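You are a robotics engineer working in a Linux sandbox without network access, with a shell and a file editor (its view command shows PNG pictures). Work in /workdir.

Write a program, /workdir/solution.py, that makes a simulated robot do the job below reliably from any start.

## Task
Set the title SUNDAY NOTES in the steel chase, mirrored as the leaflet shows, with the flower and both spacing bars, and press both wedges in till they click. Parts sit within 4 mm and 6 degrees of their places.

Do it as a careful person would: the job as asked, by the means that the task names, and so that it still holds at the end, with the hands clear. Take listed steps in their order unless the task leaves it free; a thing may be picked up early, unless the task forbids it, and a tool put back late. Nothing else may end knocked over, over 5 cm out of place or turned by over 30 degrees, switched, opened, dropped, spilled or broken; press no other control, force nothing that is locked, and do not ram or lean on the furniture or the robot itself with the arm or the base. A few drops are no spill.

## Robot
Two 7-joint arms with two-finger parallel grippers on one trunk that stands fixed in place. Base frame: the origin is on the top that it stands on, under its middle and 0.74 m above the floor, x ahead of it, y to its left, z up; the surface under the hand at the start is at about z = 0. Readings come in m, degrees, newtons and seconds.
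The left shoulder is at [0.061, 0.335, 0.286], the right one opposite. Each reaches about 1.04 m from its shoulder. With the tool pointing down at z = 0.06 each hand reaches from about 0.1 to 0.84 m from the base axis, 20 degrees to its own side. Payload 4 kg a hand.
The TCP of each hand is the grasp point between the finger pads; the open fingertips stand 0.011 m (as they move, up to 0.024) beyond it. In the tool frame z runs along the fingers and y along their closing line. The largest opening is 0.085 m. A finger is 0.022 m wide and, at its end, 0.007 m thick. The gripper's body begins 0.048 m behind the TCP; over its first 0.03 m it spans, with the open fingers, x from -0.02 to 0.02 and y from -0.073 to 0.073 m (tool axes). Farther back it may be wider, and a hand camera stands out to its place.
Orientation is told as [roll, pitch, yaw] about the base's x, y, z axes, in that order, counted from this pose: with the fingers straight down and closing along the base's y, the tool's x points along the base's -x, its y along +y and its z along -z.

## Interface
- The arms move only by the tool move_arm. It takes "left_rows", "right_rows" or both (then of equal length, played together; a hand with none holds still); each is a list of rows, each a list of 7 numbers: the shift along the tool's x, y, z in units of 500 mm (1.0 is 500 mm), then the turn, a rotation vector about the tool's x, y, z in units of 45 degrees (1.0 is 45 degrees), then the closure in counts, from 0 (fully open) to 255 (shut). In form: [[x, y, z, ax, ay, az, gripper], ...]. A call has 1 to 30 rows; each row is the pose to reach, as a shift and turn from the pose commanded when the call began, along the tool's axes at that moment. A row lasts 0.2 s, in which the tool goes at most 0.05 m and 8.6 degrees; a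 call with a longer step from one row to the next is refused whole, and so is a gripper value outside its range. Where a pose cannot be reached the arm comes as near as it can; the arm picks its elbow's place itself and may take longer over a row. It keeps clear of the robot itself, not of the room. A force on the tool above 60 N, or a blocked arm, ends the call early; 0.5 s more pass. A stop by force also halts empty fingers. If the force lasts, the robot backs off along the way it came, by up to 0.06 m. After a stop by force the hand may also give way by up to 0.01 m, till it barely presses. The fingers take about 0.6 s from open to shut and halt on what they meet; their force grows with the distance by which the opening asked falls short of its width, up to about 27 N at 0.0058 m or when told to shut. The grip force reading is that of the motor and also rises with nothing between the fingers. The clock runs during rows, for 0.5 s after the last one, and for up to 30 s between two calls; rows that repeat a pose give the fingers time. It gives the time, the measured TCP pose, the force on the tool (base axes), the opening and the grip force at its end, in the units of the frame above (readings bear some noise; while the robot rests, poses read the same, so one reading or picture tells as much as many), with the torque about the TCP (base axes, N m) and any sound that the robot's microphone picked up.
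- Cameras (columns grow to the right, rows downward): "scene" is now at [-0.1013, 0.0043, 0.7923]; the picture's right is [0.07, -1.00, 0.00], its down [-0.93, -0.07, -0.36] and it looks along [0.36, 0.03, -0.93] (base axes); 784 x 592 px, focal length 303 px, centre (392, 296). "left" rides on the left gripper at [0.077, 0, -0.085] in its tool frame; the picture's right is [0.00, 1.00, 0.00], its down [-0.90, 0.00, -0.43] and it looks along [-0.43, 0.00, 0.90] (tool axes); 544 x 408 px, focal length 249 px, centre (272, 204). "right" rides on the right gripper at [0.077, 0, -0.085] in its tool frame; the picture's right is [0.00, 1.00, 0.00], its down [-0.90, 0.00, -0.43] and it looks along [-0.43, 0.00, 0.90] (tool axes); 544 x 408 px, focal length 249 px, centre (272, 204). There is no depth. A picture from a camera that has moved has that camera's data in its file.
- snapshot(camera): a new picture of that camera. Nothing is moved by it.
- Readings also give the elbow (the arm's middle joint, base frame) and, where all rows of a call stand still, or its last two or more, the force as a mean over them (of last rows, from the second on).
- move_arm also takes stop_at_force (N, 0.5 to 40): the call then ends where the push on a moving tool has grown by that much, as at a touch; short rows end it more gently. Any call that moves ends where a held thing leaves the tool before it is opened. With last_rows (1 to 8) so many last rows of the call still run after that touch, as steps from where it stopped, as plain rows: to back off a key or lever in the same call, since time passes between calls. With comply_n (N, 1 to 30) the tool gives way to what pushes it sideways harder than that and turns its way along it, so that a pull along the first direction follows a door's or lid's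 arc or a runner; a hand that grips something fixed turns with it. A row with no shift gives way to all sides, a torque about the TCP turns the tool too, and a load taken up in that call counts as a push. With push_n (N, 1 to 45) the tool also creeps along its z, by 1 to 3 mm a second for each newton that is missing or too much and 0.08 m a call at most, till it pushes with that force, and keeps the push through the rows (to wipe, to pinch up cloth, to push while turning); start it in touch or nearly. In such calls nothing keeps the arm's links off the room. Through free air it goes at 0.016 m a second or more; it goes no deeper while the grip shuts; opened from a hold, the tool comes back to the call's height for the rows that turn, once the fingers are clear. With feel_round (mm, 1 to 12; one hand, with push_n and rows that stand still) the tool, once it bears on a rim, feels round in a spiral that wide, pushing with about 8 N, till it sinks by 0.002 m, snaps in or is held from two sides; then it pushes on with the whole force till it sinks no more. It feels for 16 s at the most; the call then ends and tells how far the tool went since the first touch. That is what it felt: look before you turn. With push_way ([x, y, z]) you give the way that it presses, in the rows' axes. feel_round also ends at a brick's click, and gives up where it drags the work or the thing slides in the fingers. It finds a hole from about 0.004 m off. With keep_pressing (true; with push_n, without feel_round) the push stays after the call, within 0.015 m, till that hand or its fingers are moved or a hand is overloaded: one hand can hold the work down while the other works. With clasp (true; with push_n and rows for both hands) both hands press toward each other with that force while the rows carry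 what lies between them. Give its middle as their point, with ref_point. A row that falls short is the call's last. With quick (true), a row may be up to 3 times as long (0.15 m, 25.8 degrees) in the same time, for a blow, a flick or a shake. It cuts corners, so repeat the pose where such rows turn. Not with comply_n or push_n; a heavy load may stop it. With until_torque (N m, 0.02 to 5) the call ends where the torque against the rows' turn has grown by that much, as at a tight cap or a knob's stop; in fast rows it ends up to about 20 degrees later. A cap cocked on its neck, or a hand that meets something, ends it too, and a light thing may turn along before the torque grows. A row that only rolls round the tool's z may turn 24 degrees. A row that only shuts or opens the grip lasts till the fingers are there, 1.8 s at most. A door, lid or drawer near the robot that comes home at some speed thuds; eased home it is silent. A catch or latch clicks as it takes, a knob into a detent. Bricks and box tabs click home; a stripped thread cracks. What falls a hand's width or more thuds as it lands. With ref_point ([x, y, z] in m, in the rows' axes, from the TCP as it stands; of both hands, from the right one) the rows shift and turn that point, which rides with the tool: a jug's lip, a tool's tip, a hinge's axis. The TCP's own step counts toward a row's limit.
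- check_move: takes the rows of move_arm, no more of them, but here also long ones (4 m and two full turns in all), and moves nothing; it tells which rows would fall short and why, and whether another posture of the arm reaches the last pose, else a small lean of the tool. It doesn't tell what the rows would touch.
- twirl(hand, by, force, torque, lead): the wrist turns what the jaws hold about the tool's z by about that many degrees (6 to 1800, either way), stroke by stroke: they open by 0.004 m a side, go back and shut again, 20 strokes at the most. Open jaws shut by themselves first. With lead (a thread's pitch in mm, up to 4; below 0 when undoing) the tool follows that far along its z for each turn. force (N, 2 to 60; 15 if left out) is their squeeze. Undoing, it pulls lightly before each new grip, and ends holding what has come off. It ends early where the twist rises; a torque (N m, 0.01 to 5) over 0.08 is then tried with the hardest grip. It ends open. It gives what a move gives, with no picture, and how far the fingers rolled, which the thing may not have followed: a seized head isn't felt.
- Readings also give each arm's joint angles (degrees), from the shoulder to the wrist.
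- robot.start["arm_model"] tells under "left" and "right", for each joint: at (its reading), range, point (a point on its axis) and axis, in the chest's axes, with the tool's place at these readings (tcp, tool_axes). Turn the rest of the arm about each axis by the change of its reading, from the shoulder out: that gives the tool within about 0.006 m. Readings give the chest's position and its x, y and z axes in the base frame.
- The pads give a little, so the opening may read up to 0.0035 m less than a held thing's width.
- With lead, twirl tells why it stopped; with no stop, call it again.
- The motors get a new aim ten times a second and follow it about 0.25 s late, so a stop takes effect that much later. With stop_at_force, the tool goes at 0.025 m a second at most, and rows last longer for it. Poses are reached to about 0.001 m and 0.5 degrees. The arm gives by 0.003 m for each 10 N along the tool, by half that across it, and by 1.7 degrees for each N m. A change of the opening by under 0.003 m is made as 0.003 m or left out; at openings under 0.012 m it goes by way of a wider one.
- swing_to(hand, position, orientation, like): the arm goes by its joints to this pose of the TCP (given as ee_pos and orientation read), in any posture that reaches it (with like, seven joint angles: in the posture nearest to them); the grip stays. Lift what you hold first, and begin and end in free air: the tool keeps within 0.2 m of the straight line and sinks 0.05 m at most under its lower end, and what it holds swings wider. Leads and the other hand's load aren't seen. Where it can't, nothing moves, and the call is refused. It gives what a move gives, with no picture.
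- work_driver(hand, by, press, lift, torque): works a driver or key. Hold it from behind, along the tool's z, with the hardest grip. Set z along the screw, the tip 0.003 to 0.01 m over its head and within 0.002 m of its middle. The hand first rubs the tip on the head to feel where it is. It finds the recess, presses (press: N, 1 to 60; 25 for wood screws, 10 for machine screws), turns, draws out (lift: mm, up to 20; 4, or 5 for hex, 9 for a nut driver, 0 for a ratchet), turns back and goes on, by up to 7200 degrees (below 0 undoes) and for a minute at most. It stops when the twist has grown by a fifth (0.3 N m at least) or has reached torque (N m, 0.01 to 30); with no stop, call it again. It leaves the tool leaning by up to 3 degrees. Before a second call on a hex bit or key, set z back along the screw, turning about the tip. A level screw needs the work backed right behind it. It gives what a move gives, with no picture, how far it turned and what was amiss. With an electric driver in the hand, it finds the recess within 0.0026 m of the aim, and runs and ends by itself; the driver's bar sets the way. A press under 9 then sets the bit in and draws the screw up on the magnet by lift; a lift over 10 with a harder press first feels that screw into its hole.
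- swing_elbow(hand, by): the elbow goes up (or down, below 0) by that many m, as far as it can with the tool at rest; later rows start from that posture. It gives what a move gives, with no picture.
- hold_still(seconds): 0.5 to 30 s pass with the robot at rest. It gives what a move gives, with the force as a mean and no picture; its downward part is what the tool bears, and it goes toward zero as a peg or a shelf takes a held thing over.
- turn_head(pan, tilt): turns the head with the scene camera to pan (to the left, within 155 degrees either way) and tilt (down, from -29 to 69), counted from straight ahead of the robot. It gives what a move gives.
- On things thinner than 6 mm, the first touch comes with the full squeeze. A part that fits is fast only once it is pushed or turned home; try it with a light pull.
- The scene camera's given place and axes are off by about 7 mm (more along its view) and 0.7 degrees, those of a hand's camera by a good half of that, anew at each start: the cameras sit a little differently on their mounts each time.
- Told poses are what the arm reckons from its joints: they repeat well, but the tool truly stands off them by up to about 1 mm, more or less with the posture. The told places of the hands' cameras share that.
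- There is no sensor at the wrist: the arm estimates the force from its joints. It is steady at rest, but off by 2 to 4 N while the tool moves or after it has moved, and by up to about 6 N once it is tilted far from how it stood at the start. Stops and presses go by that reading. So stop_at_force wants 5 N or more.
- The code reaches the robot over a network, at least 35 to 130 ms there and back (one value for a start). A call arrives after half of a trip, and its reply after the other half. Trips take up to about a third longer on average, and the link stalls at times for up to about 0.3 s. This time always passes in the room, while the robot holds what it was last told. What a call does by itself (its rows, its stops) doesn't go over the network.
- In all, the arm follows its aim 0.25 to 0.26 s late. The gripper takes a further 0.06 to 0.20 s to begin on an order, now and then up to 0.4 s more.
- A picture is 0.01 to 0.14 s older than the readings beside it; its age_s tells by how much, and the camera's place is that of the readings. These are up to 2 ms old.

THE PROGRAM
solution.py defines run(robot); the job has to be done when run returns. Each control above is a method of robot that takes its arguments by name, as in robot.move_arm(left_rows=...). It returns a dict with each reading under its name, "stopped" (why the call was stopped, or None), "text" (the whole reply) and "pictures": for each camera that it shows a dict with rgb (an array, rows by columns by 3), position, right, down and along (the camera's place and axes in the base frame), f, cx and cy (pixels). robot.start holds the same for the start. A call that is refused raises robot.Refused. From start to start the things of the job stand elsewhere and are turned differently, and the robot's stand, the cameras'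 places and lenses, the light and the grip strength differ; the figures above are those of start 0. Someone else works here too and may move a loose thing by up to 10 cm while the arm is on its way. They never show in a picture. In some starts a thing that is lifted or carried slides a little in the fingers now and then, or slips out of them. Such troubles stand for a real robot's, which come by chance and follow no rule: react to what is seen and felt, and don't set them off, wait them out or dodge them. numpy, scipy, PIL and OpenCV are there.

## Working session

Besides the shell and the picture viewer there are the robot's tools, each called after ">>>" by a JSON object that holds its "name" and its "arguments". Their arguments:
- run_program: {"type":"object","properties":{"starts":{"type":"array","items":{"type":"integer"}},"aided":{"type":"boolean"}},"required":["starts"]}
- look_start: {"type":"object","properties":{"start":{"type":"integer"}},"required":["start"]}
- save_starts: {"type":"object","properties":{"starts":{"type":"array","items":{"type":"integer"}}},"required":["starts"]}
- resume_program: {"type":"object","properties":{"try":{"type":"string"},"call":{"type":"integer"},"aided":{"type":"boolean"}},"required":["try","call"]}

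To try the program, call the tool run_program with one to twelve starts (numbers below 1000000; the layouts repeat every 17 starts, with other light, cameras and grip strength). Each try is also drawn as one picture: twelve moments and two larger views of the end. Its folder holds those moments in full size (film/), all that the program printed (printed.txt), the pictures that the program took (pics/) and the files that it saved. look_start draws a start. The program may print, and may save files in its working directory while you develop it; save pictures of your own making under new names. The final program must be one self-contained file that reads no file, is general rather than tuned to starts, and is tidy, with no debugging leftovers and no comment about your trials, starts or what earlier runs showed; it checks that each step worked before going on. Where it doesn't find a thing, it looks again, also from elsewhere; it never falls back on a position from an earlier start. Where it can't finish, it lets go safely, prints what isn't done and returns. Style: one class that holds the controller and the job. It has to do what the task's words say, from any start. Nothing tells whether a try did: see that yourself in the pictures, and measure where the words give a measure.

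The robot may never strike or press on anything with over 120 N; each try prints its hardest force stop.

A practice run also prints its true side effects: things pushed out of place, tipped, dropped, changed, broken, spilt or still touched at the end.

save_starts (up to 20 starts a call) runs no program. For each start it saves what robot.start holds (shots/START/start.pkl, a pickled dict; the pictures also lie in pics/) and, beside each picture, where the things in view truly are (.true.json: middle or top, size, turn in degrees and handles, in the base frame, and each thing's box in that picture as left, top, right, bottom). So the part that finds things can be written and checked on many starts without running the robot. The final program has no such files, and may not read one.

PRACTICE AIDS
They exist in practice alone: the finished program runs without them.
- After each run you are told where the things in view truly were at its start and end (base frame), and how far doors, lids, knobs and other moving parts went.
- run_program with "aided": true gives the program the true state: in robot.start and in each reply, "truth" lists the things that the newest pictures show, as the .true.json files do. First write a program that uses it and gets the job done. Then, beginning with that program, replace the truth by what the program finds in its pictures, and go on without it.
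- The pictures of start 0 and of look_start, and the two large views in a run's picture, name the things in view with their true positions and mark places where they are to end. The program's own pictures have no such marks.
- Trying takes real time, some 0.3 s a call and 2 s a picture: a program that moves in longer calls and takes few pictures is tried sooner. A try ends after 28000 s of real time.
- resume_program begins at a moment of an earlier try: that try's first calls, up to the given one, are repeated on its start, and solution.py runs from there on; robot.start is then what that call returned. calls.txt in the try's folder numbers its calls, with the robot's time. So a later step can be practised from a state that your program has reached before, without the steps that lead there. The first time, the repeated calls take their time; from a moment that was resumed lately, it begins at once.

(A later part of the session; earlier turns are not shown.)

```bash
cd /workdir && cat src/e_class.py
```

```text
# ---------------------------------------------------------------- controller and job

class Typesetter:
    """The controller of both arms, and the job.

    One arm works at a time while the other is parked. `parts` lists the loose parts as last seen, and `seated` counts
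    the slots that are filled. A step that goes wrong raises a RuntimeError, and the work goes on from what is seen.
    """

    def __init__(self, robot):
        self.robot, self.state = robot, robot.start
        self.arms = {hand: arm_model(robot.start, hand) for hand in HANDS}
        self.aim = {hand: self.tool(hand) for hand in HANDS}
        self.opening = {hand: self.state[hand + '_grip_width'] for hand in HANDS}
        self.load = dict.fromkeys(HANDS)
        self.busy, self.resting = set(HANDS), {hand: self.joints(hand) for hand in HANDS}
        self.lenses, self.mounts, self.colours = {}, {}, {}
        self.chase = self.scene_chase = self.leaflet = self.overview = None
        self.chases, self.parts, self.failed, self.astray, self.redone = {}, [], [], [], []
        self.seated = self.detours = self.mishaps = 0
        self.in_doubt = self.clicked = self.out_of_reach = False

    # ------------------------------------------------------------ controls

    def call(self, name, **arguments):
        """Runs a control and keeps its readings. Returns why it ended early, or None."""
        reply = getattr(self.robot, name)(**arguments)
        self.state = {**self.state, **reply}
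        self.clicked |= any(sound in str(reply.get('heard')) for sound in ('snap', 'click'))
        self.out_of_reach = any('out of reach' in key for key in reply)
        return reply['stopped']

    def tool(self, hand):
        rot = Rotation.from_euler('xyz', self.state[hand + '_orientation'], degrees=True).as_matrix()
        return frame(rot, self.state[hand + '_ee_pos']) @ FINGERS_DOWN

    def joints(self, hand):
        return np.array(self.state[hand + '_joint angles'])

    def rows(self, hand, poses):
        """The rows of move_arm that lead through some poses, with the present opening."""
        steps = offset(self.aim[hand], np.array(poses))
        for before, spin in zip(steps[:, 3:], steps[1:, 3:]):
            spin[:] = min(spin, spin - 2 * np.pi * unit(spin), key=lambda vector: norm(vector - before))
        steps /= [0.5] * 3 + [np.pi / 4] * 3
        closure = int(round(255 * np.clip(1 - self.opening[hand] / FULL_OPENING, 0, 1)))
        return {hand + '_rows': [[*map(float, step), closure] for step in steps]}

    def move(self, hand, corners, step=0.04, **options):
        """Moves the tool straight from pose to pose. Returns why it did not get there, or None.

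        Rows count from the commanded pose, which is kept as the aim: a tool that touches something stands off it.
        """
        poses = [self.aim[hand]]
        for corner in corners:
            distance, angle = apart(poses[-1], corner)
            poses.extend(between(poses[-1], corner, int(np.ceil(max(distance / step, angle / 7.5, 1e-3)))))
        poses = poses[1:]
        while poses:
            count = self.safe_rows(hand, poses[:20])
            if not count:
                return 'the elbow has no room'
            batch, poses = poses[:count], poses[count:]
            stopped = self.call('move_arm', **self.rows(hand, batch), **options)
            reached = near(batch[-1], self.tool(hand), 0.005, 3)
            touching = 'stop_at_force' in options or norm(self.state[hand + '_force']) > 8
            if stopped or self.out_of_reach or not (reached or touching):
                self.aim[hand] = self.tool(hand)
            else:
                self.aim[hand] = batch[-1] if touching else between(batch[-1], self.tool(hand), 5)[0]
            if stopped or not reached:
                return stopped or 'the arm fell short'
        return None

    def safe_rows(self, hand, poses):
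        """How many of some poses the arm may go through before its elbow has to be checked again."""
        course = track(self.arms[hand], self.joints(hand), np.array([[self.aim[hand], *poses]]))[0][0]
        rooms = self.elbow_gap(hand, course)
        drifts = ELBOW_DRIFT * np.abs(np.diff(course, axis=0)).max(1).cumsum()
        return max(int(rooms[1] > min(0, rooms[0] - 0.0005)), np.argmin([*(rooms[1:] > drifts), False]))

    def go(self, hand, corners, **options):
        """A move that has to arrive."""
        stopped = self.move(hand, corners, **options)
        if stopped:
            raise RuntimeError(stopped)

    def set_opening(self, hand, opening):
        if abs(opening - self.opening[hand]) > 0.001:
            self.opening[hand] = opening
            self.call('move_arm', **self.rows(hand, [self.aim[hand]] * 2))

    def swing(self, hand, stops):
        """Goes by the joints through some postures, in short pieces so that the way is known."""
        for stop in stops:
            start = self.joints(hand)
            pieces = int(np.abs(stop - start)[:6].max() // 50) + 1
            for joints in np.linspace(start, stop, pieces + 1)[1:]:
                pose = forward(self.arms[hand], joints)[0]
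                angles = Rotation.from_matrix((pose @ FINGERS_DOWN)[:3, :3]).as_euler('xyz', degrees=True)
                stopped = self.call('swing_to', hand=hand, position=pose[:3, 3].tolist(),
                                    orientation=angles.tolist(), like=joints.tolist())
                self.aim[hand] = self.tool(hand)
                if stopped or np.abs(self.joints(hand) - joints).max() > 20:
                    raise RuntimeError(stopped or 'the arm took another posture')

    # ------------------------------------------------------------ free space

    def arm_boxes(self, hand, margin=0.0):
        """An arm as it stands while it is not at work."""
        tool, points, _ = forward(self.arms[hand], self.resting[hand])
        return [rod(points[1], points[3], 0.055 + margin), rod(points[3], points[5], 0.05 + margin),
                rod(points[5], mapped(tool, [(0, 0, -0.16)])[0], 0.045 + margin),
                (tool @ shift(0.02, 0, -0.075), (0.075, 0.075, 0.095), margin)]

    def trunk_boxes(self, margin=0.0):
        columns = [rod(arm.points[1] * (1, 1, 0), arm.points[1], 0.05 + margin) for arm in self.arms.values()]
        foot = [(pose, (0.0475, 0.0127, 0.05), 0) for pose in turn('z', np.arange(0, 180, 30))]
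        return [*columns, *foot, (shift(z=0.09), (0.07, 0.02, 0.01), 0.012),
                rod((0, 0, 0.05), (-0.15, 0, 0.75), 0.02), (shift(-0.13, 0, 0.8), (0.03, 0.03, 0.03), 0.05)]

    def room_boxes(self):
        """The walls behind and left of the table, and the leaflet with its stand."""
        if self.chase is None:
            return []
        boxes = [(self.chase @ shift(y=TABLE[1][1] + 0.5), (3, 0.5, 3), 0.02),
                 (self.chase @ shift(x=TABLE[0][0] - 0.55), (0.5, 3, 3), 0.02)]
        if self.leaflet is not None:
            sheet = self.leaflet @ turn('x', 90 - LEAFLET_LEAN) @ shift(0, LEAFLET_LENGTH / 2, -0.002)
            boxes += [(sheet, (LEAFLET_WIDTH / 2, LEAFLET_LENGTH / 2, 0.002), 0.008),
                      (self.leaflet @ shift(0, 0.15, 0.11), (LEAFLET_WIDTH / 2, 0.04, 0.11), 0.008)]
        return boxes

    def tall_boxes(self, hand):
        return [*self.trunk_boxes(0.011), *self.room_boxes(), *self.arm_boxes(other(hand), 0.02)]

    def part_boxes(self, skip=None):
        return boxes_of(part for part in [*self.parts, *self.seated_parts()] if part is not skip)

    def rim_boxes(self):
        middle, half = np.add(OUTSIDE, POCKET) / 2, np.subtract(OUTSIDE, POCKET) / 2
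        boxes = [(shift(side * middle[0], 0, RIM / 2), (half[0], OUTSIDE[1], RIM / 2)) for side in (-1, 1)]
        boxes += [(shift(0, side * middle[1], RIM / 2), (OUTSIDE[0], half[1], RIM / 2)) for side in (-1, 1)]
        boxes += [(shift(side * (OUTSIDE[0] + 0.01), 0, 0.004), (0.01, 0.01, 0.004)) for side in (-1, 1)]
        return [(self.chase @ pose, half, 0) for pose, half in boxes]

    def shape(self, hand):
        """The hand as it is now, with what it holds."""
        return shape_of(self.opening[hand], self.load[hand])

    def hand_gap(self, hand, tools, shape, skip=None):
        """The room around a hand of some shape at some poses, not counting the part `skip`."""
        centres = mapped(tools, shape.centres)
        boxes = [*self.tall_boxes(hand), *self.rim_boxes(), *self.part_boxes(skip)]
        return np.minimum(gap(centres, shape.radii, boxes), (centres[..., 2] - shape.radii).min(-1) - BOARD)

    def way_gap(self, hand, tools, shape, skip=None):
        """The least room for a hand along a way; a load also has to stay over the table."""
        room = self.hand_gap(hand, tools, shape, skip).min()
        if shape.loaded:
            places = (inv(self.chase) @ tools)[..., :2, 3]
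            room = min(room, (places - TABLE[0]).min(), (TABLE[1] - places).min())
        return room

    def arm_gap(self, hand, joints):
        return gap(*arm_spheres(self.arms[hand], joints), self.tall_boxes(hand))

    def elbow_gap(self, hand, joints):
        return gap(forward(self.arms[hand], joints)[1][..., 3:4, :], ELBOW_RADIUS, self.room_boxes())

    def free_postures(self, hand, pose):
        """The postures for a tool pose in which the arm touches nothing."""
        joints = postures(self.arms[hand], pose)
        joints = joints[self.arm_gap(hand, joints) > 0.005] if len(joints) else joints
        return joints[self.elbow_gap(hand, joints) > ELBOW_ROOM] if len(joints) else joints

    # ------------------------------------------------------------ ways through the air

    def sweeps(self, hand, start, goal, shape):
        """Tool paths from pose to pose, as corners, the best first. A load stays low, and beside the work if it can."""
        first, last = raised(start, shape), raised(goal, shape)
        quaternion = Rotation.from_matrix(last[:3, :3] @ first[:3, :3].T).as_quat(canonical=True)
        short = np.degrees(2 * np.arctan2(quaternion[2], quaternion[3]))
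        middle, shoulder = (first[:3, 3] + last[:3, 3]) / 2, self.arms[hand].points[1]
        outward = unit((middle - shoulder) * (1, 1, 0) + (0.05, 0, 0))
        vias = [middle, shoulder + 0.45 * outward, *mapped(self.chase, VIAS)]
        work = [(pose, half + (0, 0, 1), 0) for pose, half, _ in boxes_of(self.seated_parts())]
        paths, costs = [], []
        for yaw, via, rise, steady in product((short, short - np.copysign(360, short)), vias, (0, 0.04, 0.15), (1, 0)):
            shares = np.linspace(0, 1, 7) if steady else np.clip(np.linspace(-0.25, 1.25, 7), 0, 1)
            turns = turn('z', yaw * shares) @ first @ nudge(np.outer(shares, offset(first, turn('z', -yaw) @ last)))
            ends, via = (first[:3, 3], last[:3, 3]), np.array([*via[:2], middle[2]])
            places = [*np.linspace(ends[0], via, 3, endpoint=False), *np.linspace(via, ends[1], 4)] if steady \
                else [ends[0], *[via] * 5, ends[1]]
            corners = raised(frame(turns[:, :3, :3], places), shape, CARRY_HEIGHT + rise)
            paths.append([start, *corners, goal])
            lengths, legs = norm(np.subtract(ends, via), axis=1), np.linspace(ends, [via] * 2, 20)[..., None, :]
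            risk = shape.loaded and 6 * rise + 0.08 * (gap(via[None], 0, [(self.chase, (*OUTSIDE, 1), 0)]) < 0.02) \
                + 4 * (gap(legs, 0, work) < 0.012).mean(0) @ lengths
            costs.append(lengths.sum() + abs(yaw) / 900 + 0.05 * (not steady) + 2 * rise + risk)
        return np.array(paths)[np.argsort(costs)]

    def routes(self, hand, joints, corners, shape, skip=None):
        """Clear tool paths from the first of some poses to the second, from where the arm can go on through the rest.

        Yields the corners of each whole path, and the posture at its end.
        """
        paths = self.sweeps(hand, *corners[:2], shape)
        paths = np.concatenate([paths, np.tile(np.reshape(corners[2:], (-1, 4, 4)), (len(paths), 1, 1, 1))], 1)
        for batch in (paths[:6], paths[6:]):
            tools = between(batch[:, :-1], batch[:, 1:], 4).reshape(len(batch), -1, 4, 4)
            courses, fine = track(self.arms[hand], joints, tools)
            rooms = np.minimum(ELBOW_ROOM, self.elbow_gap(hand, joints) + np.linspace(-0.003, 0.02, tools.shape[1]))
            for index in np.flatnonzero(fine & (self.elbow_gap(hand, courses) > rooms).all(1)):
                if self.arm_gap(hand, courses[index, 4:]).min() > 0 \
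                        and self.way_gap(hand, tools[index, 4:28], shape, skip) > 0.002 \
                        and self.way_gap(hand, tools[index, 28:32], shape, skip) > 0:
                    yield batch[index], courses[index, -1]

    def possible(self, hand, corners):
        """Whether the robot itself finds that it can go through some poses, the first being where it is."""
        poses = between(corners[:-1], corners[1:], min(3, 30 // (len(corners) - 1))).reshape(-1, 4, 4)
        return hand + ' hand would fall short' not in self.robot.check_move(**self.rows(hand, poses))

    def sweep_to(self, hand, goal, onward=(), suits=None):
        """Goes to a pose along a tool path. Tells if it could."""
        routes = self.routes(hand, self.joints(hand), [self.aim[hand], goal, *onward], self.shape(hand))
        for corners, joints in islice(routes, 4):
            if (suits is None or suits(joints)) and self.possible(hand, corners):
                self.go(hand, corners[1:9], step=0.03 if self.load[hand] else 0.04)
                return True
        return False

    def joint_way(self, hand, start, ends):
        """Postures that lead clear of everything from one posture to one of some others, or None.

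        Two trees of ways, one from the start and one from the ends, grow towards random postures till they meet.
        """
        arm, shape, chance = self.arms[hand], self.shape(hand), np.random.default_rng(self.mishaps)
        arm_room = min(0, self.arm_gap(hand, start) - 0.003)
        hand_room = min(0.004, self.way_gap(hand, forward(arm, start)[0], shape) - 0.002)

        def clear(first, second):
            joints = np.linspace(first, second, int(np.abs(first - second).max() // 3) + 3)[1:]
            return self.arm_gap(hand, joints).min() > arm_room \
                and self.way_gap(hand, forward(arm, joints)[0], shape) > hand_room

        def grow(tree, goal):
            nearest = sorted(tree, key=lambda way: effort(way[-1], goal))
            for way, share in [*product(nearest[:3], [1]), *product(nearest[:1], (0.5, 0.25, 0.1))]:
                stop = way[-1] + share * (goal - way[-1])
                if clear(way[-1], stop):
                    tree.append([*way, stop])
                    return share == 1
            return False

        def shortened(first, stops):
            index = next((index for index in range(len(stops) - 1, 0, -1) if clear(first, stops[index])), 0)
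            return stops and [stops[index], *shortened(stops[index], stops[index + 1:])]

        for end in ends:
            if clear(start, end):
                return [end]
        outward, inward = [[start]], [[end] for end in ends]
        for attempt in range(200 if len(ends) else 0):
            blend = (chance.dirichlet((1, 1, 1), 7).T * (start, ends[attempt % len(ends)], PARKED)).sum(0)
            middle = outward[chance.integers(len(outward))][-1] if attempt % 2 else blend
            via = np.clip(chance.normal(middle, min(5 + attempt / 2, 40)), *arm.limits.T)
            grow(outward, via)
            grow(inward, via)
            if grow(inward, outward[-1][-1]):
                return shortened(start, [*outward[-1][1:], *inward[-1][-2::-1]])
        return None

    def swing_to_any(self, hand, ends):
        """Lifts the hand and goes by the joints to one of some postures. Tells if it could."""
        for height in (0.14, CARRY_HEIGHT + 0.02, CARRY_HEIGHT):
            lift = between(self.aim[hand], raised(self.aim[hand], self.shape(hand), height), 4)
            course, fine = track(self.arms[hand], self.joints(hand), lift[None])
            if fine[0] and self.way_gap(hand, lift[1:], self.shape(hand)) > 0.004:
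                break
        stops = self.joint_way(hand, course[0, -1], ends)
        if stops:
            if apart(self.aim[hand], lift[-1])[0] > 0.002:
                self.move(hand, lift[-1:])
            self.swing(hand, stops)
        return bool(stops)

    def swing_over(self, hand, goal, onward=(), suits=None):
        """Goes by the joints to above a pose, and then down to it. Tells if it could."""
        arm = self.arms[hand]
        for height in (0.12, CARRY_HEIGHT):
            top = raised(goal, self.shape(hand), height)
            seeds = self.free_postures(hand, top)
            if not len(seeds) or self.way_gap(hand, between(goal, top, 4), self.shape(hand)) < 0:
                continue
            corners = np.array([top, top, goal, *onward])
            tools = between(corners[:-1], corners[1:], 4).reshape(-1, 4, 4)
            courses, fine = track(arm, seeds, np.tile(tools, (len(seeds), 1, 1, 1)))
            fine &= (self.arm_gap(hand, courses).min(1) > 0) & (self.elbow_gap(hand, courses).min(1) > ELBOW_ROOM)
            courses = courses[fine]
            order = np.argsort(effort(self.joints(hand), courses[:, 3]) + strain(arm, courses[:, 3]))
            ends = (course[3] for course in courses[order[:8]] if suits is None or suits(course[-1]))
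            if self.swing_to_any(hand, list(islice(ends, 3))):
                if not self.possible(hand, corners[1:]):
                    return False
                self.go(hand, [goal])
                return True
        return False

    def travel(self, hand, goal, onward=(), suits=None):
        """Brings the tool to a pose from which it can go on through some more, into a posture that suits."""
        self.park(other(hand))
        self.busy.add(hand)
        return self.sweep_to(hand, goal, onward, suits) or self.swing_over(hand, goal, onward, suits)

    def park(self, hand):
        """Folds an arm up high over its own shoulder, well to its own side if there is room."""
        if hand in self.busy:
            arm, roll = self.arms[hand], np.clip(self.joints(hand)[6], -120, 120)
            ends = [PARKED + (inward, 0, 0, 0, 0, 0, roll) for inward in (-15, 0, 15, 30)]
            ends = [end for end in ends if self.arm_gap(hand, end) > 0
                    and self.hand_gap(hand, forward(arm, end)[0], self.shape(hand)) > 0.004]
            yaw = yaw_of(self.aim[hand] @ FINGERS_DOWN)
            middle = shift(0.4, arm.points[1, 1] / 2, 0.2) @ turn('z', yaw) @ FINGERS_DOWN
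            if not (self.swing_to_any(hand, ends) or self.sweep_to(hand, middle) and self.swing_to_any(hand, ends)):
                raise RuntimeError(f'the {hand} arm has no clear way up')
            if self.joints(hand)[0] > ends[0][0] + 20:
                self.swing_to_any(hand, ends[:1])
            self.busy.discard(hand)
            self.resting[hand] = self.joints(hand)
```

```bash
cd /workdir && cat src/g_hands.py; cat src/c_plan.py
```

```text
    # ------------------------------------------------------------ choosing grasps

    def toil(self, hand, tool):
        """How much work it is to bring the tool to a pose; infinite where the arm cannot get there."""
        joints = self.free_postures(hand, tool)
        work = effort(self.joints(hand), joints) / 2 + strain(self.arms[hand], joints)
        return work.min(initial=np.inf) + 0.4 * (other(hand) in self.busy)

    def holds(self, part, pose, grasps):
        """The grasps with which a hand can take a part that lies at a pose, the best first."""
        pose = grounded(part.kind, pose)
        poses = twins(part.kind, pose) if pose[2, 2] > 0.7 else [pose]
        choices = []
        for pose, grasp, hand in product(poses, grasps, HANDS):
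            tool = pose @ grasp.pose
            toil = self.toil(hand, tool)
            if toil == np.inf or not len(self.free_postures(hand, tool @ HOVER)):
                continue
            way = np.array([tool, tool @ shift(z=-0.015), tool @ HOVER])
            spare = next((spare for spare in (0.016, 0.008)
                          if self.hand_gap(hand, way, shape_of(grasp.width + spare), part).min() > 0.0002), None)
            standoff = spare and next((step for step in STANDOFFS if len(self.free_postures(hand, tool @ step))
                                       and self.hand_gap(hand, tool @ step, shape_of(0.05)) > 0.008), None)
            tries = sum(near(tool, aim, 0.015, 20) + near(tool, aim, 0.03, 360) for used, aim in self.failed
                        if used == hand)
            if standoff is not None and tries < 4:
                shut = shape_of(grasp.width - 0.002)
                pinches = gap(mapped(tool, shut.centres), shut.radii, self.part_boxes(part)) < 0
                choices.append(Record(hand=hand, pose=pose, grasp=grasp, opening=grasp.width + spare, standoff=standoff,
                                      load=Record(kind=part.kind, width=grasp.width, pose=squared(inv(grasp.pose))),
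                                      cost=grasp.cost + toil + (spare < 0.01) + tries / 2 + 2 * pinches))
        return sorted(choices, key=lambda hold: hold.cost)

    def can_put(self, hand, part, width, tools):
        """Whether a hand reaches some poses and has room there to let go of a part."""
        return all(len(self.free_postures(hand, tool)) for tool in (tools[0], tools[-1])) \
            and self.hand_gap(hand, np.array(tools), shape_of(width + 0.004), part).min() > 0

    def setting_holds(self, part, pose):
        """The holds with which a part can go straight into the next slot of its kind."""
        kind, slot = next((entry for entry in SLOTS[self.seated:] if entry[0] == part.kind), SLOTS[0])
        way = self.chase @ slot @ way_in(kind)[[0, -1]]
        choices = [hold for hold in self.holds(part, pose, setting_grasps(kind, slot)) if hold.hand in self.chases
                   and self.can_put(hold.hand, part, hold.grasp.width, way @ hold.grasp.pose)]
        for hold in choices:
            hold.targets, hold.purpose = [way @ hold.grasp.pose], 'set'
            hold.cost += self.toil(hold.hand, hold.targets[0][0]) / 2
        return sorted(choices, key=lambda hold: hold.cost)

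    def shifting_holds(self, part, pose, roll, wanted=lambda pose: True):
        """The holds with which a part can be moved, or rolled by a quarter turn, to wanted poses on free spots."""
        spots = self.free_spots(part.kind, part)
        grasps = (rolling_grasps if roll else moving_grasps)(part.kind, pose)
        for hold in self.holds(part, pose, grasps)[:24]:
            hold.rest, hold.purpose = hold.grasp.box @ turn('y', -90 * roll), 'roll' if roll else 'move'
            places = self.places_for(hold.hand, hold.load, hold.rest, hold.pose @ hold.grasp.pose, spots, part)
            places = (place for place in places if not near(place, pose, 0.04, 25) and wanted(place))
            hold.spots = list(islice(places, 3))
            hold.targets = [[shift(z=0.025) @ tool, tool] for tool in (spot @ hold.grasp.pose for spot in hold.spots)]
            if hold.spots:
                yield hold

    def turning_holds(self, part, pose, wanted=lambda pose: True):
        """The holds with which a part that is not face up gets a quarter turn; a bar is tipped over where it lies."""
        if part.kind != 'bar':
            yield from self.shifting_holds(part, pose, True, wanted)
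            return
        for hold in self.holds(part, pose, tipping_grasps(pose)):
            tool, hold.purpose = hold.pose @ hold.grasp.tipped, 'tip'
            hold.targets = [[shift(z=0.025) @ tool, shift(z=0.01) @ tool]]
            if self.can_put(hold.hand, part, hold.grasp.width + 0.004, hold.targets[0]):
                yield hold

    def dragging_holds(self, part):
        """The holds with which a part that no fingers fit around can be dragged to where it has more room."""
        boxes = [*self.part_boxes(part), *self.rim_boxes(), *self.trunk_boxes(0.04), *self.room_boxes()]
        headings = turn('z', yaw_of(part.pose) + np.arange(0, 360, 15))
        ways = mapped(headings, [(0.02, 0, 0), (0.04, 0, 0)]).reshape(-1, 3)
        sections = corners_of(part.kind, part.pose).reshape(-1, 4, 3)
        rooms = gap(sections + np.linspace(0, ways, 9)[..., None, None, :], 0, boxes)
        gains = (rooms[-1] - rooms[0]).mean(1) * (rooms.min((0, 2)) > min(rooms[0].min(), 0.002) - 0.001)
        for hold in self.holds(part, part.pose, dragging_grasps(part.kind, part.pose)) if gains.max() > 0.005 else ():
            hold.way, hold.purpose = ways[gains.argmax()], 'drag'
            yield hold

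    def free_spots(self, kind, skip=None):
        """Poses on the table or on a board with room for a part and a hand around them, and how awkward each is."""
        size = HALF_SIZES[kind] * (1, 1, 0) if kind == 'bar' else np.array([0.017, 0.017, 0])
        choices = grid(np.arange(-0.42, 0.43, 0.035), np.arange(-0.245, 0.18, 0.035), [0], np.arange(0, 360, 30))
        spots = self.chase @ frame(at=choices[:, :3]) @ turn('z', choices[:, 3])
        points = mapped(spots, grid(np.linspace(-1, 1, 5), (-1, 0, 1), [0]) * (size + (0.012, 0.012, 0)))
        blue = sample(tone(self.overview, 'blue'), project(self.overview, points))
        table, board = (np.abs(blue) < 0.13).mean(1), ((blue > 0.2) & (blue < 0.6)).mean(1)
        spots[:, 2, 3] += BOARD * (board > table)
        boxes = [*self.part_boxes(skip), *self.rim_boxes(), (self.chase, (*POCKET, RIM), 0)]
        tall = gap(points, 0, [*self.trunk_boxes(), *self.room_boxes()])
        room = np.minimum(gap(points, 0, boxes), tall - 0.05)
        reach = np.array([norm(spots[:, :2, 3] - arm.points[1, :2], axis=1) for arm in self.arms.values()])
        awkward = np.maximum(0, np.abs(reach - 0.47) - 0.1)
        costs = norm(choices[:, :2], axis=1) + 4 * awkward.min(0) + awkward.max(0) - 4 * np.minimum(room, 0.04) \
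            - 2 * np.minimum(tall, 0.15) + 0.05 * board
        fine = visible(self.overview, points).all(1) & (np.minimum(table, board) < 0.1) & (room > 0.012)
        return Record(poses=spots[fine], costs=costs[fine])

    def places_for(self, hand, load, rest, start, spots, skip=None):
        """Poses on free spots, with the part's frame `rest` level, at which a hand can leave its load."""
        poses = spots.poses @ shift(z=np.abs(rest[:3, 2]) @ HALF_SIZES[load.kind]) @ inv(rest)
        tools = poses @ inv(load.pose)
        wrists = norm(tools[:, :3, 3] - WRIST_LENGTH * tools[:, :3, 2] - self.arms[hand].points[1], axis=1)
        distances, angles = apart(start, tools)
        costs = spots.costs + distances / 3 + angles / 600 + 3 * np.maximum(0, np.abs(wrists - 0.52) - 0.12)
        fine = (poses[index] for index in np.argsort(costs)[:300] if self.can_put(
            hand, skip, load.width + 0.012, [shift(z=0.025) @ tools[index], tools[index] @ HOVER, tools[index]]))
        return islice(fine, 30)

    def leads_on(self, part, hold, joints):
        """Whether a tool path leads from a grasp, made in a given posture, to one of the hold's targets."""
        tool, shape = hold.pose @ hold.grasp.pose, shape_of(0, hold.load)
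        return any(any(self.routes(hold.hand, joints, [tool, *target], shape, part)) for target in hold.targets)

    def handy(self, part, pose):
        """Whether a part that lay at a pose could be set, or else rolled, from there without lifting it high."""
        if pose[2, 2] > 0.7 and part.kind == 'block':
            return True
        holds = self.setting_holds(part, pose) if pose[2, 2] > 0.7 else self.turning_holds(part, pose)
        for hold in islice(holds, 3):
            joints = self.free_postures(hold.hand, hold.pose @ hold.grasp.pose)
            if self.leads_on(part, hold, joints[strain(self.arms[hold.hand], joints).argmin()]):
                return True
        return False

    # ------------------------------------------------------------ taking and putting down

    def approach(self, part, holds, low):
        """Brings a hand near a part for the first of some holds to which there is a way, and returns that hold.

        If the part is to stay low, the arm takes a posture from which it can carry it along a tool path.
        """
        for hold in islice(holds, 8):
            tool, self.opening[hold.hand] = hold.pose @ hold.grasp.pose, hold.opening
            suits = partial(self.leads_on, part, hold) if low else None
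            if self.travel(hold.hand, tool @ hold.standoff, [tool @ HOVER, tool], suits):
                return hold
        return None

    def take(self, part, hold):
        """Measures a part in two pictures, grips it and lifts it. Tells if it lay as planned for."""
        hand, kind, grasp = hold.hand, part.kind, hold.grasp
        views, before = [self.view(hand)], part.pose
        self.failed.append((hand, hold.pose @ grasp.pose))
        self.notice(views[0])
        pose = min(twins(kind, part.pose), key=lambda twin: apart(hold.pose, twin)[1])
        if part.kind != kind or not self.knows(part) or apart(hold.pose, pose)[1] > 15:
            return False
        boxes = [*self.part_boxes(part), *self.rim_boxes()]
        starts = grid(*[(0, -0.003, 0.003)] * 2, [0]) if part.pose is before else [(0, 0, 0)]
        pose = fit_part(views, kind, pose, looseness(pose, 0.002, 0.05), boxes, starts)[0]
        self.go(hand, [levelled(kind, pose) @ grasp.pose @ HOVER])
        views.append(self.view(hand))
        pose, share = settled(views, kind, pose, boxes)
        if kind == 'wedge' and face_up(part):
            flipped, rival = settled(views, kind, shift(z=0.007) @ pose @ turn('x', 180), boxes)
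            if rival > share + 0.06 + 10 * min(0, corners_of(kind, pose)[:, 2].min()):
                part.pose, part.quality = flipped, ALL_ROUND
                return False
        part.sure, part.quality = False, 0
        if share < 0.5:
            part.fails, part.looks = part.fails + 1, 0
            return False
        part.pose = pose = grounded(kind, pose, -0.001)
        tool = pose @ grasp.pose
        self.go(hand, [tool @ shift(z=-0.03)])
        self.go(hand, [tool], step=0.005, stop_at_force=12)
        self.set_opening(hand, 0)
        self.load[hand] = Record(kind=kind, width=grasp.width, pose=squared(inv(self.tool(hand)) @ pose))
        self.forget(part)
        if kind == 'block' and 0.016 < self.state[hand + '_grip_width'] < 0.034:
            self.load[hand].width = self.state[hand + '_grip_width']
        if kind == 'bar' and abs(abs(self.state[hand + '_grip_width'] - grasp.width) - 0.004) < 0.001:
            part = self.let_go(hand, 0.012)
            part.pose, part.sure = max(part.pose @ turn('x', [90, -90]), key=lambda pose: pose[2, 2]), True
            return False
        self.check_grip(hand)
        self.go(hand, [shift(z=0.015) @ self.aim[hand]], step=0.008)
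        self.check_grip(hand)
        self.failed.pop()
        return True

    def holding(self, hand):
        """Whether the opening agrees with the load's width."""
        return -0.0055 < self.state[hand + '_grip_width'] - self.load[hand].width < 0.0045

    def check_grip(self, hand):
        if not self.holding(hand):
            raise RuntimeError(f'the {self.load[hand].kind} is not in the {hand} hand')

    def let_go(self, hand, spare):
        """Opens the fingers and draws them back. The part counts as a loose one that lies where it was left."""
        load, self.load[hand] = self.load[hand], None
        part = loose(load.kind, self.tool(hand) @ load.pose)
        self.parts.append(part)
        self.set_opening(hand, load.width + spare)
        self.move(hand, [self.aim[hand] @ shift(z=-0.02)], step=0.01)
        return part

    def tip_over(self, hand, tool):
        """Stands a bar on one of its lower edges, leaning so far that it falls flat once the fingers are gone."""
        if not self.travel(hand, shift(z=0.025) @ tool, [shift(z=0.01) @ tool]):
            raise RuntimeError('no way to tip the bar over')
        self.check_grip(hand)
        self.move(hand, [shift(z=-0.001) @ tool], step=0.002, stop_at_force=6)
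        part = self.let_go(hand, 0.005)
        part.pose = resting('bar', turn('z', yaw_of(part.pose)), part.pose[:3, 3])
        self.move(hand, [shift(z=0.04) @ self.aim[hand]])

    def drag(self, part, hold):
        """Drags a part along under the shut fingers; where it ends is to be seen anew."""
        self.go(hold.hand, [hold.pose @ hold.grasp.pose @ HOVER])
        self.press(hold.hand, hold.pose @ hold.grasp.top, 8, hold.way)
        vars(part).update(vars(loose(part.kind, shift(*hold.way) @ part.pose)), fails=part.fails + 1)

    def put_aside(self, hand, rest, planned=()):
        """Puts the load down with its frame `rest` level, at one of some planned poses or else on any free spot."""
        load = self.load[hand]
        poses = [*planned, *islice(self.places_for(hand, load, rest, self.aim[hand], self.free_spots(load.kind)), 8)]
        for go_to, pose in product((self.sweep_to, self.swing_over), poses):
            tool = pose @ inv(load.pose)
            if self.can_put(hand, None, load.width + 0.012, [tool]) and go_to(hand, shift(z=0.025) @ tool, [tool]):
                self.check_grip(hand)
                self.move(hand, [shift(z=0.008) @ tool], step=0.005, stop_at_force=12)
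                self.move(hand, [shift(z=-0.001) @ tool], step=0.002, stop_at_force=8)
                self.check_grip(hand)
                if self.tool(hand)[2, 3] - tool[2, 3] > 0.012:
                    self.parts.append(loose('block', pose))
                    raise RuntimeError(f'something lies under the {load.kind}')
                part = self.let_go(hand, 0.016)
                part.pose, part.sure = pose, load.kind != 'block'
                return
        raise RuntimeError(f'no room to put the {load.kind} down')


# ---------------------------------------------------------------- places and grasps

def slots():
    """Kind and pose (chase frame) of every part, in the leaflet's order."""
    places, wedges = [], []
    for letters, y in zip(ROWS, (POCKET[1] - 0.016, POCKET[1] - 0.066)):
        x = POCKET[0]
        for kind in letters:
            places.append((kind, shift(x - HALF_SIZES[kind][0], y, FLOOR + HALF_SIZES[kind][2])))
            x -= 2 * HALF_SIZES[kind][0]
        places.append(('bar', shift(0, y - 0.025, FLOOR + HALF_SIZES['bar'][2])))
        wedges.append(('wedge', shift((x - POCKET[0]) / 2, y, FLOOR + HALF_SIZES['wedge'][2])))
    return places + wedges


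SLOTS = slots()
HOVER = shift(z=-0.045)
STANDOFFS = [shift(x, y, -0.085) for x, y in ((-0.015, 0.04), (-0.015, -0.04), (0.02, 0.04), (0.02, -0.04), (0, 0))]
QUARTER_TURNS = frame(np.round(Rotation.create_group('O').as_matrix()))


def corners_of(kind, pose):
    """The corners of seven cross-sections of a part."""
    return mapped(pose, grid(np.linspace(-1, 1, 7), (-1, 1), (-1, 1)) * HALF_SIZES[kind])


def grounded(kind, pose, table=0.0):
    """The pose, lifted if it would put a corner of the part into the table."""
    return shift(z=max(0, table - corners_of(kind, pose)[:, 2].min())) @ pose


def nearest_alike(parts, new):
    """Of some parts, the nearest one with a new part's colour, and how far the new one's middle lies outside it."""
    alike = [part for part in parts if colour_of(part.kind) == colour_of(new.kind)]
    distances = [gap(new.pose[None, :3, 3], 0, [box]) for box in boxes_of(alike)]
    return min(zip(alike, distances), key=lambda pair: pair[1], default=(None, np.inf))


def loose(kind, pose):
    """A part that is thought to lie at a pose, but has not been seen well there."""
    return Record(kind=kind, pose=pose, sure=False, quality=0, looks=0, fails=0)


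def boxes_of(parts):
    return [(part.pose, HALF_SIZES[part.kind], 0) for part in parts]


def twins(kind, pose):
    """The poses in which a part looks the same."""
    return [pose, pose @ turn('z', 180)] if kind in REVERSIBLE else [pose]


def face_up(part):
    return part.pose[2, 2] > 0.7


def upright_frames(pose):
    """The four frames in a part that are square to it and whose z axis points up."""
    return QUARTER_TURNS[np.argsort(-(pose @ QUARTER_TURNS)[:, 2, 2])[:4]]


def grasps_on(kind, box, leans, low, limit=0.011, cost=0.0):
    """Grasps that close along the y axis of a frame in a part, with the fingers leaning to point along its x axis.

    The fingers' lowest corner is `low` above the part's bottom, and their tips no farther than `limit` along x.
    """
    half = np.abs(box[:3, :3].T) @ HALF_SIZES[kind]
    for lean in leans:
        dip = FINGER_WIDTH / 2 * np.sin(np.radians(lean))
        tips = box @ shift(min(dip, limit), 0, low - half[2] + abs(dip)) @ turn('y', -lean)
        for spin in (0, 180):
            pose = tips @ turn('z', spin) @ FINGERS_DOWN @ shift(z=-tip_reach(2 * half[1]))
            yield Record(pose=pose, width=2 * half[1], box=box, cost=cost + abs(lean) / 40)


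def setting_grasps(kind, slot):
    """Grasps with which the fingers stay clear of the rim and of the neighbours when a part goes into its slot."""
    grasps = []
    for lean, room in ((0, 0.002), (10, 0.002), (-10, 0.003), (20, 0.001), (-20, 0.002)):
        if kind == 'bar':
            grasps += grasps_on(kind, np.eye(4), [lean], BAR_GRIP, 0.00022 * min(lean, 5) - 0.0735, abs(lean) / 40)
        else:
            low, room = (0.019, 0.001) if kind == 'wedge' else (0.013 if slot[1, 3] > 0 else 0.0148, room)
            grasps += grasps_on(kind, np.eye(4), [lean], low, HALF_SIZES[kind][0] - FINGER_WIDTH / 2 - room)
    return grasps


def moving_grasps(kind, pose):
    """Grasps for taking a part from where it lies to somewhere better, askew ones included."""
    grasps = []
    for box in upright_frames(pose):
        half = np.abs(box[:3, :3].T) @ HALF_SIZES[kind]
        if half[1] < 0.03:
            deep, shallow = max(LOWEST_TIPS, 2 * half[2] - 0.016), 2 * half[2] - 0.007
            grasps += grasps_on(kind, box, (0, 15, 30, 45, 60), deep)
            grasps += grasps_on(kind, box, (0, 15), shallow, cost=0.6)
            grasps += grasps_on(kind, box, (0, 20, -20), shallow, -0.07 if kind == 'bar' else -0.004, 1.5)
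            for skew in (12, -12, 24, -24):
                for grasp in grasps_on(kind, box, (45, 60), deep, cost=1 + abs(skew) / 12):
                    grasp.pose = box @ turn('z', skew) @ inv(box) @ grasp.pose
                    grasps.append(grasp)
    return grasps


def rolling_grasps(kind, pose):
    """Grasps with which a part can be rolled by a quarter turn, towards standing face up."""
    grasps = []
    for box in upright_frames(pose):
        half = np.abs(box[:3, :3].T) @ HALF_SIZES[kind]
        if half[1] < 0.03 and (box[2, 0] < -0.5 or (box[2, 2] < -0.5 and abs(box[1, 1]) > 0.5)):
            for lean in (35, 55):
                limit = half[0] - LOWEST_TIPS - FINGER_WIDTH / 2 * np.cos(np.radians(lean))
                grasps += grasps_on(kind, box, [lean], LOWEST_TIPS, limit)
    return grasps


def tipping_grasps(pose):
    """Grasps on a bar that lies on its side, each with the tool's pose that leans it over one of its lower edges."""
    for box in upright_frames(pose):
        for grasp in grasps_on('bar', box, [0], 0.0125) if abs(box[0, 0]) > 0.5 else ():
            edge = box @ shift(0, *HALF_SIZES['bar'][:0:-1] * (1, -1))
            grasp.tipped = edge @ turn('x', -TIPPING) @ inv(edge) @ grasp.pose
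            yield grasp


def dragging_grasps(kind, pose):
    """Places for the shut fingers on top of a part."""
    for box, y in product(upright_frames(pose), (0, 0.005, -0.005)):
        top = box @ shift(0, y, np.abs(box[:3, 2]) @ HALF_SIZES[kind])
        yield Record(pose=top @ FINGERS_DOWN @ shift(z=-tip_reach(0.012)), top=top, width=0.0, cost=100 * abs(y))


def squared(part_in_tool):
    """How a part lies in the hand once the fingers have centred it and turned it parallel to themselves."""
    across = part_in_tool[:3, np.abs(part_in_tool[1, :3]).argmax()]
    rot = Rotation.align_vectors([(0, np.sign(across[1]), 0)], [across])[0].as_matrix()
    return frame(rot @ part_in_tool[:3, :3], part_in_tool[:3, 3] * (1, 0, 1))


def slanted(x, y, left, right):
    """A bar's pose in its slot's frame, from its shift and the heights of its ends in millimetres."""
    slope = np.degrees(np.arcsin((left - right) / (2000 * HALF_SIZES['bar'][0])))
    return shift(*0.001 * np.array([x, y, (left + right) / 2])) @ turn('y', slope)


def way_in(kind):
    """A part's way into its slot (slot frame).

    A block goes down at some distance, against the far side, and then up to its neighbour without pressing on it,
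    since a row with an open side buckles.
    """
    if kind == 'bar':
        return np.array([slanted(-4, -8, 36, 36), slanted(0.8, 0, 6.5, 0)])
    if kind == 'wedge':
        return frame(at=0.001 * np.array([(-0.2, 0, 30), (-0.2, 0, 24), (-0.2, 0, 1)]))
    return frame(at=0.001 * np.array([(-5, -4, 33), (-5, -4, 20), (-5, -4, 1), (-5, 1.2, 1), (-0.5, 0.3, 0.8)]))
```

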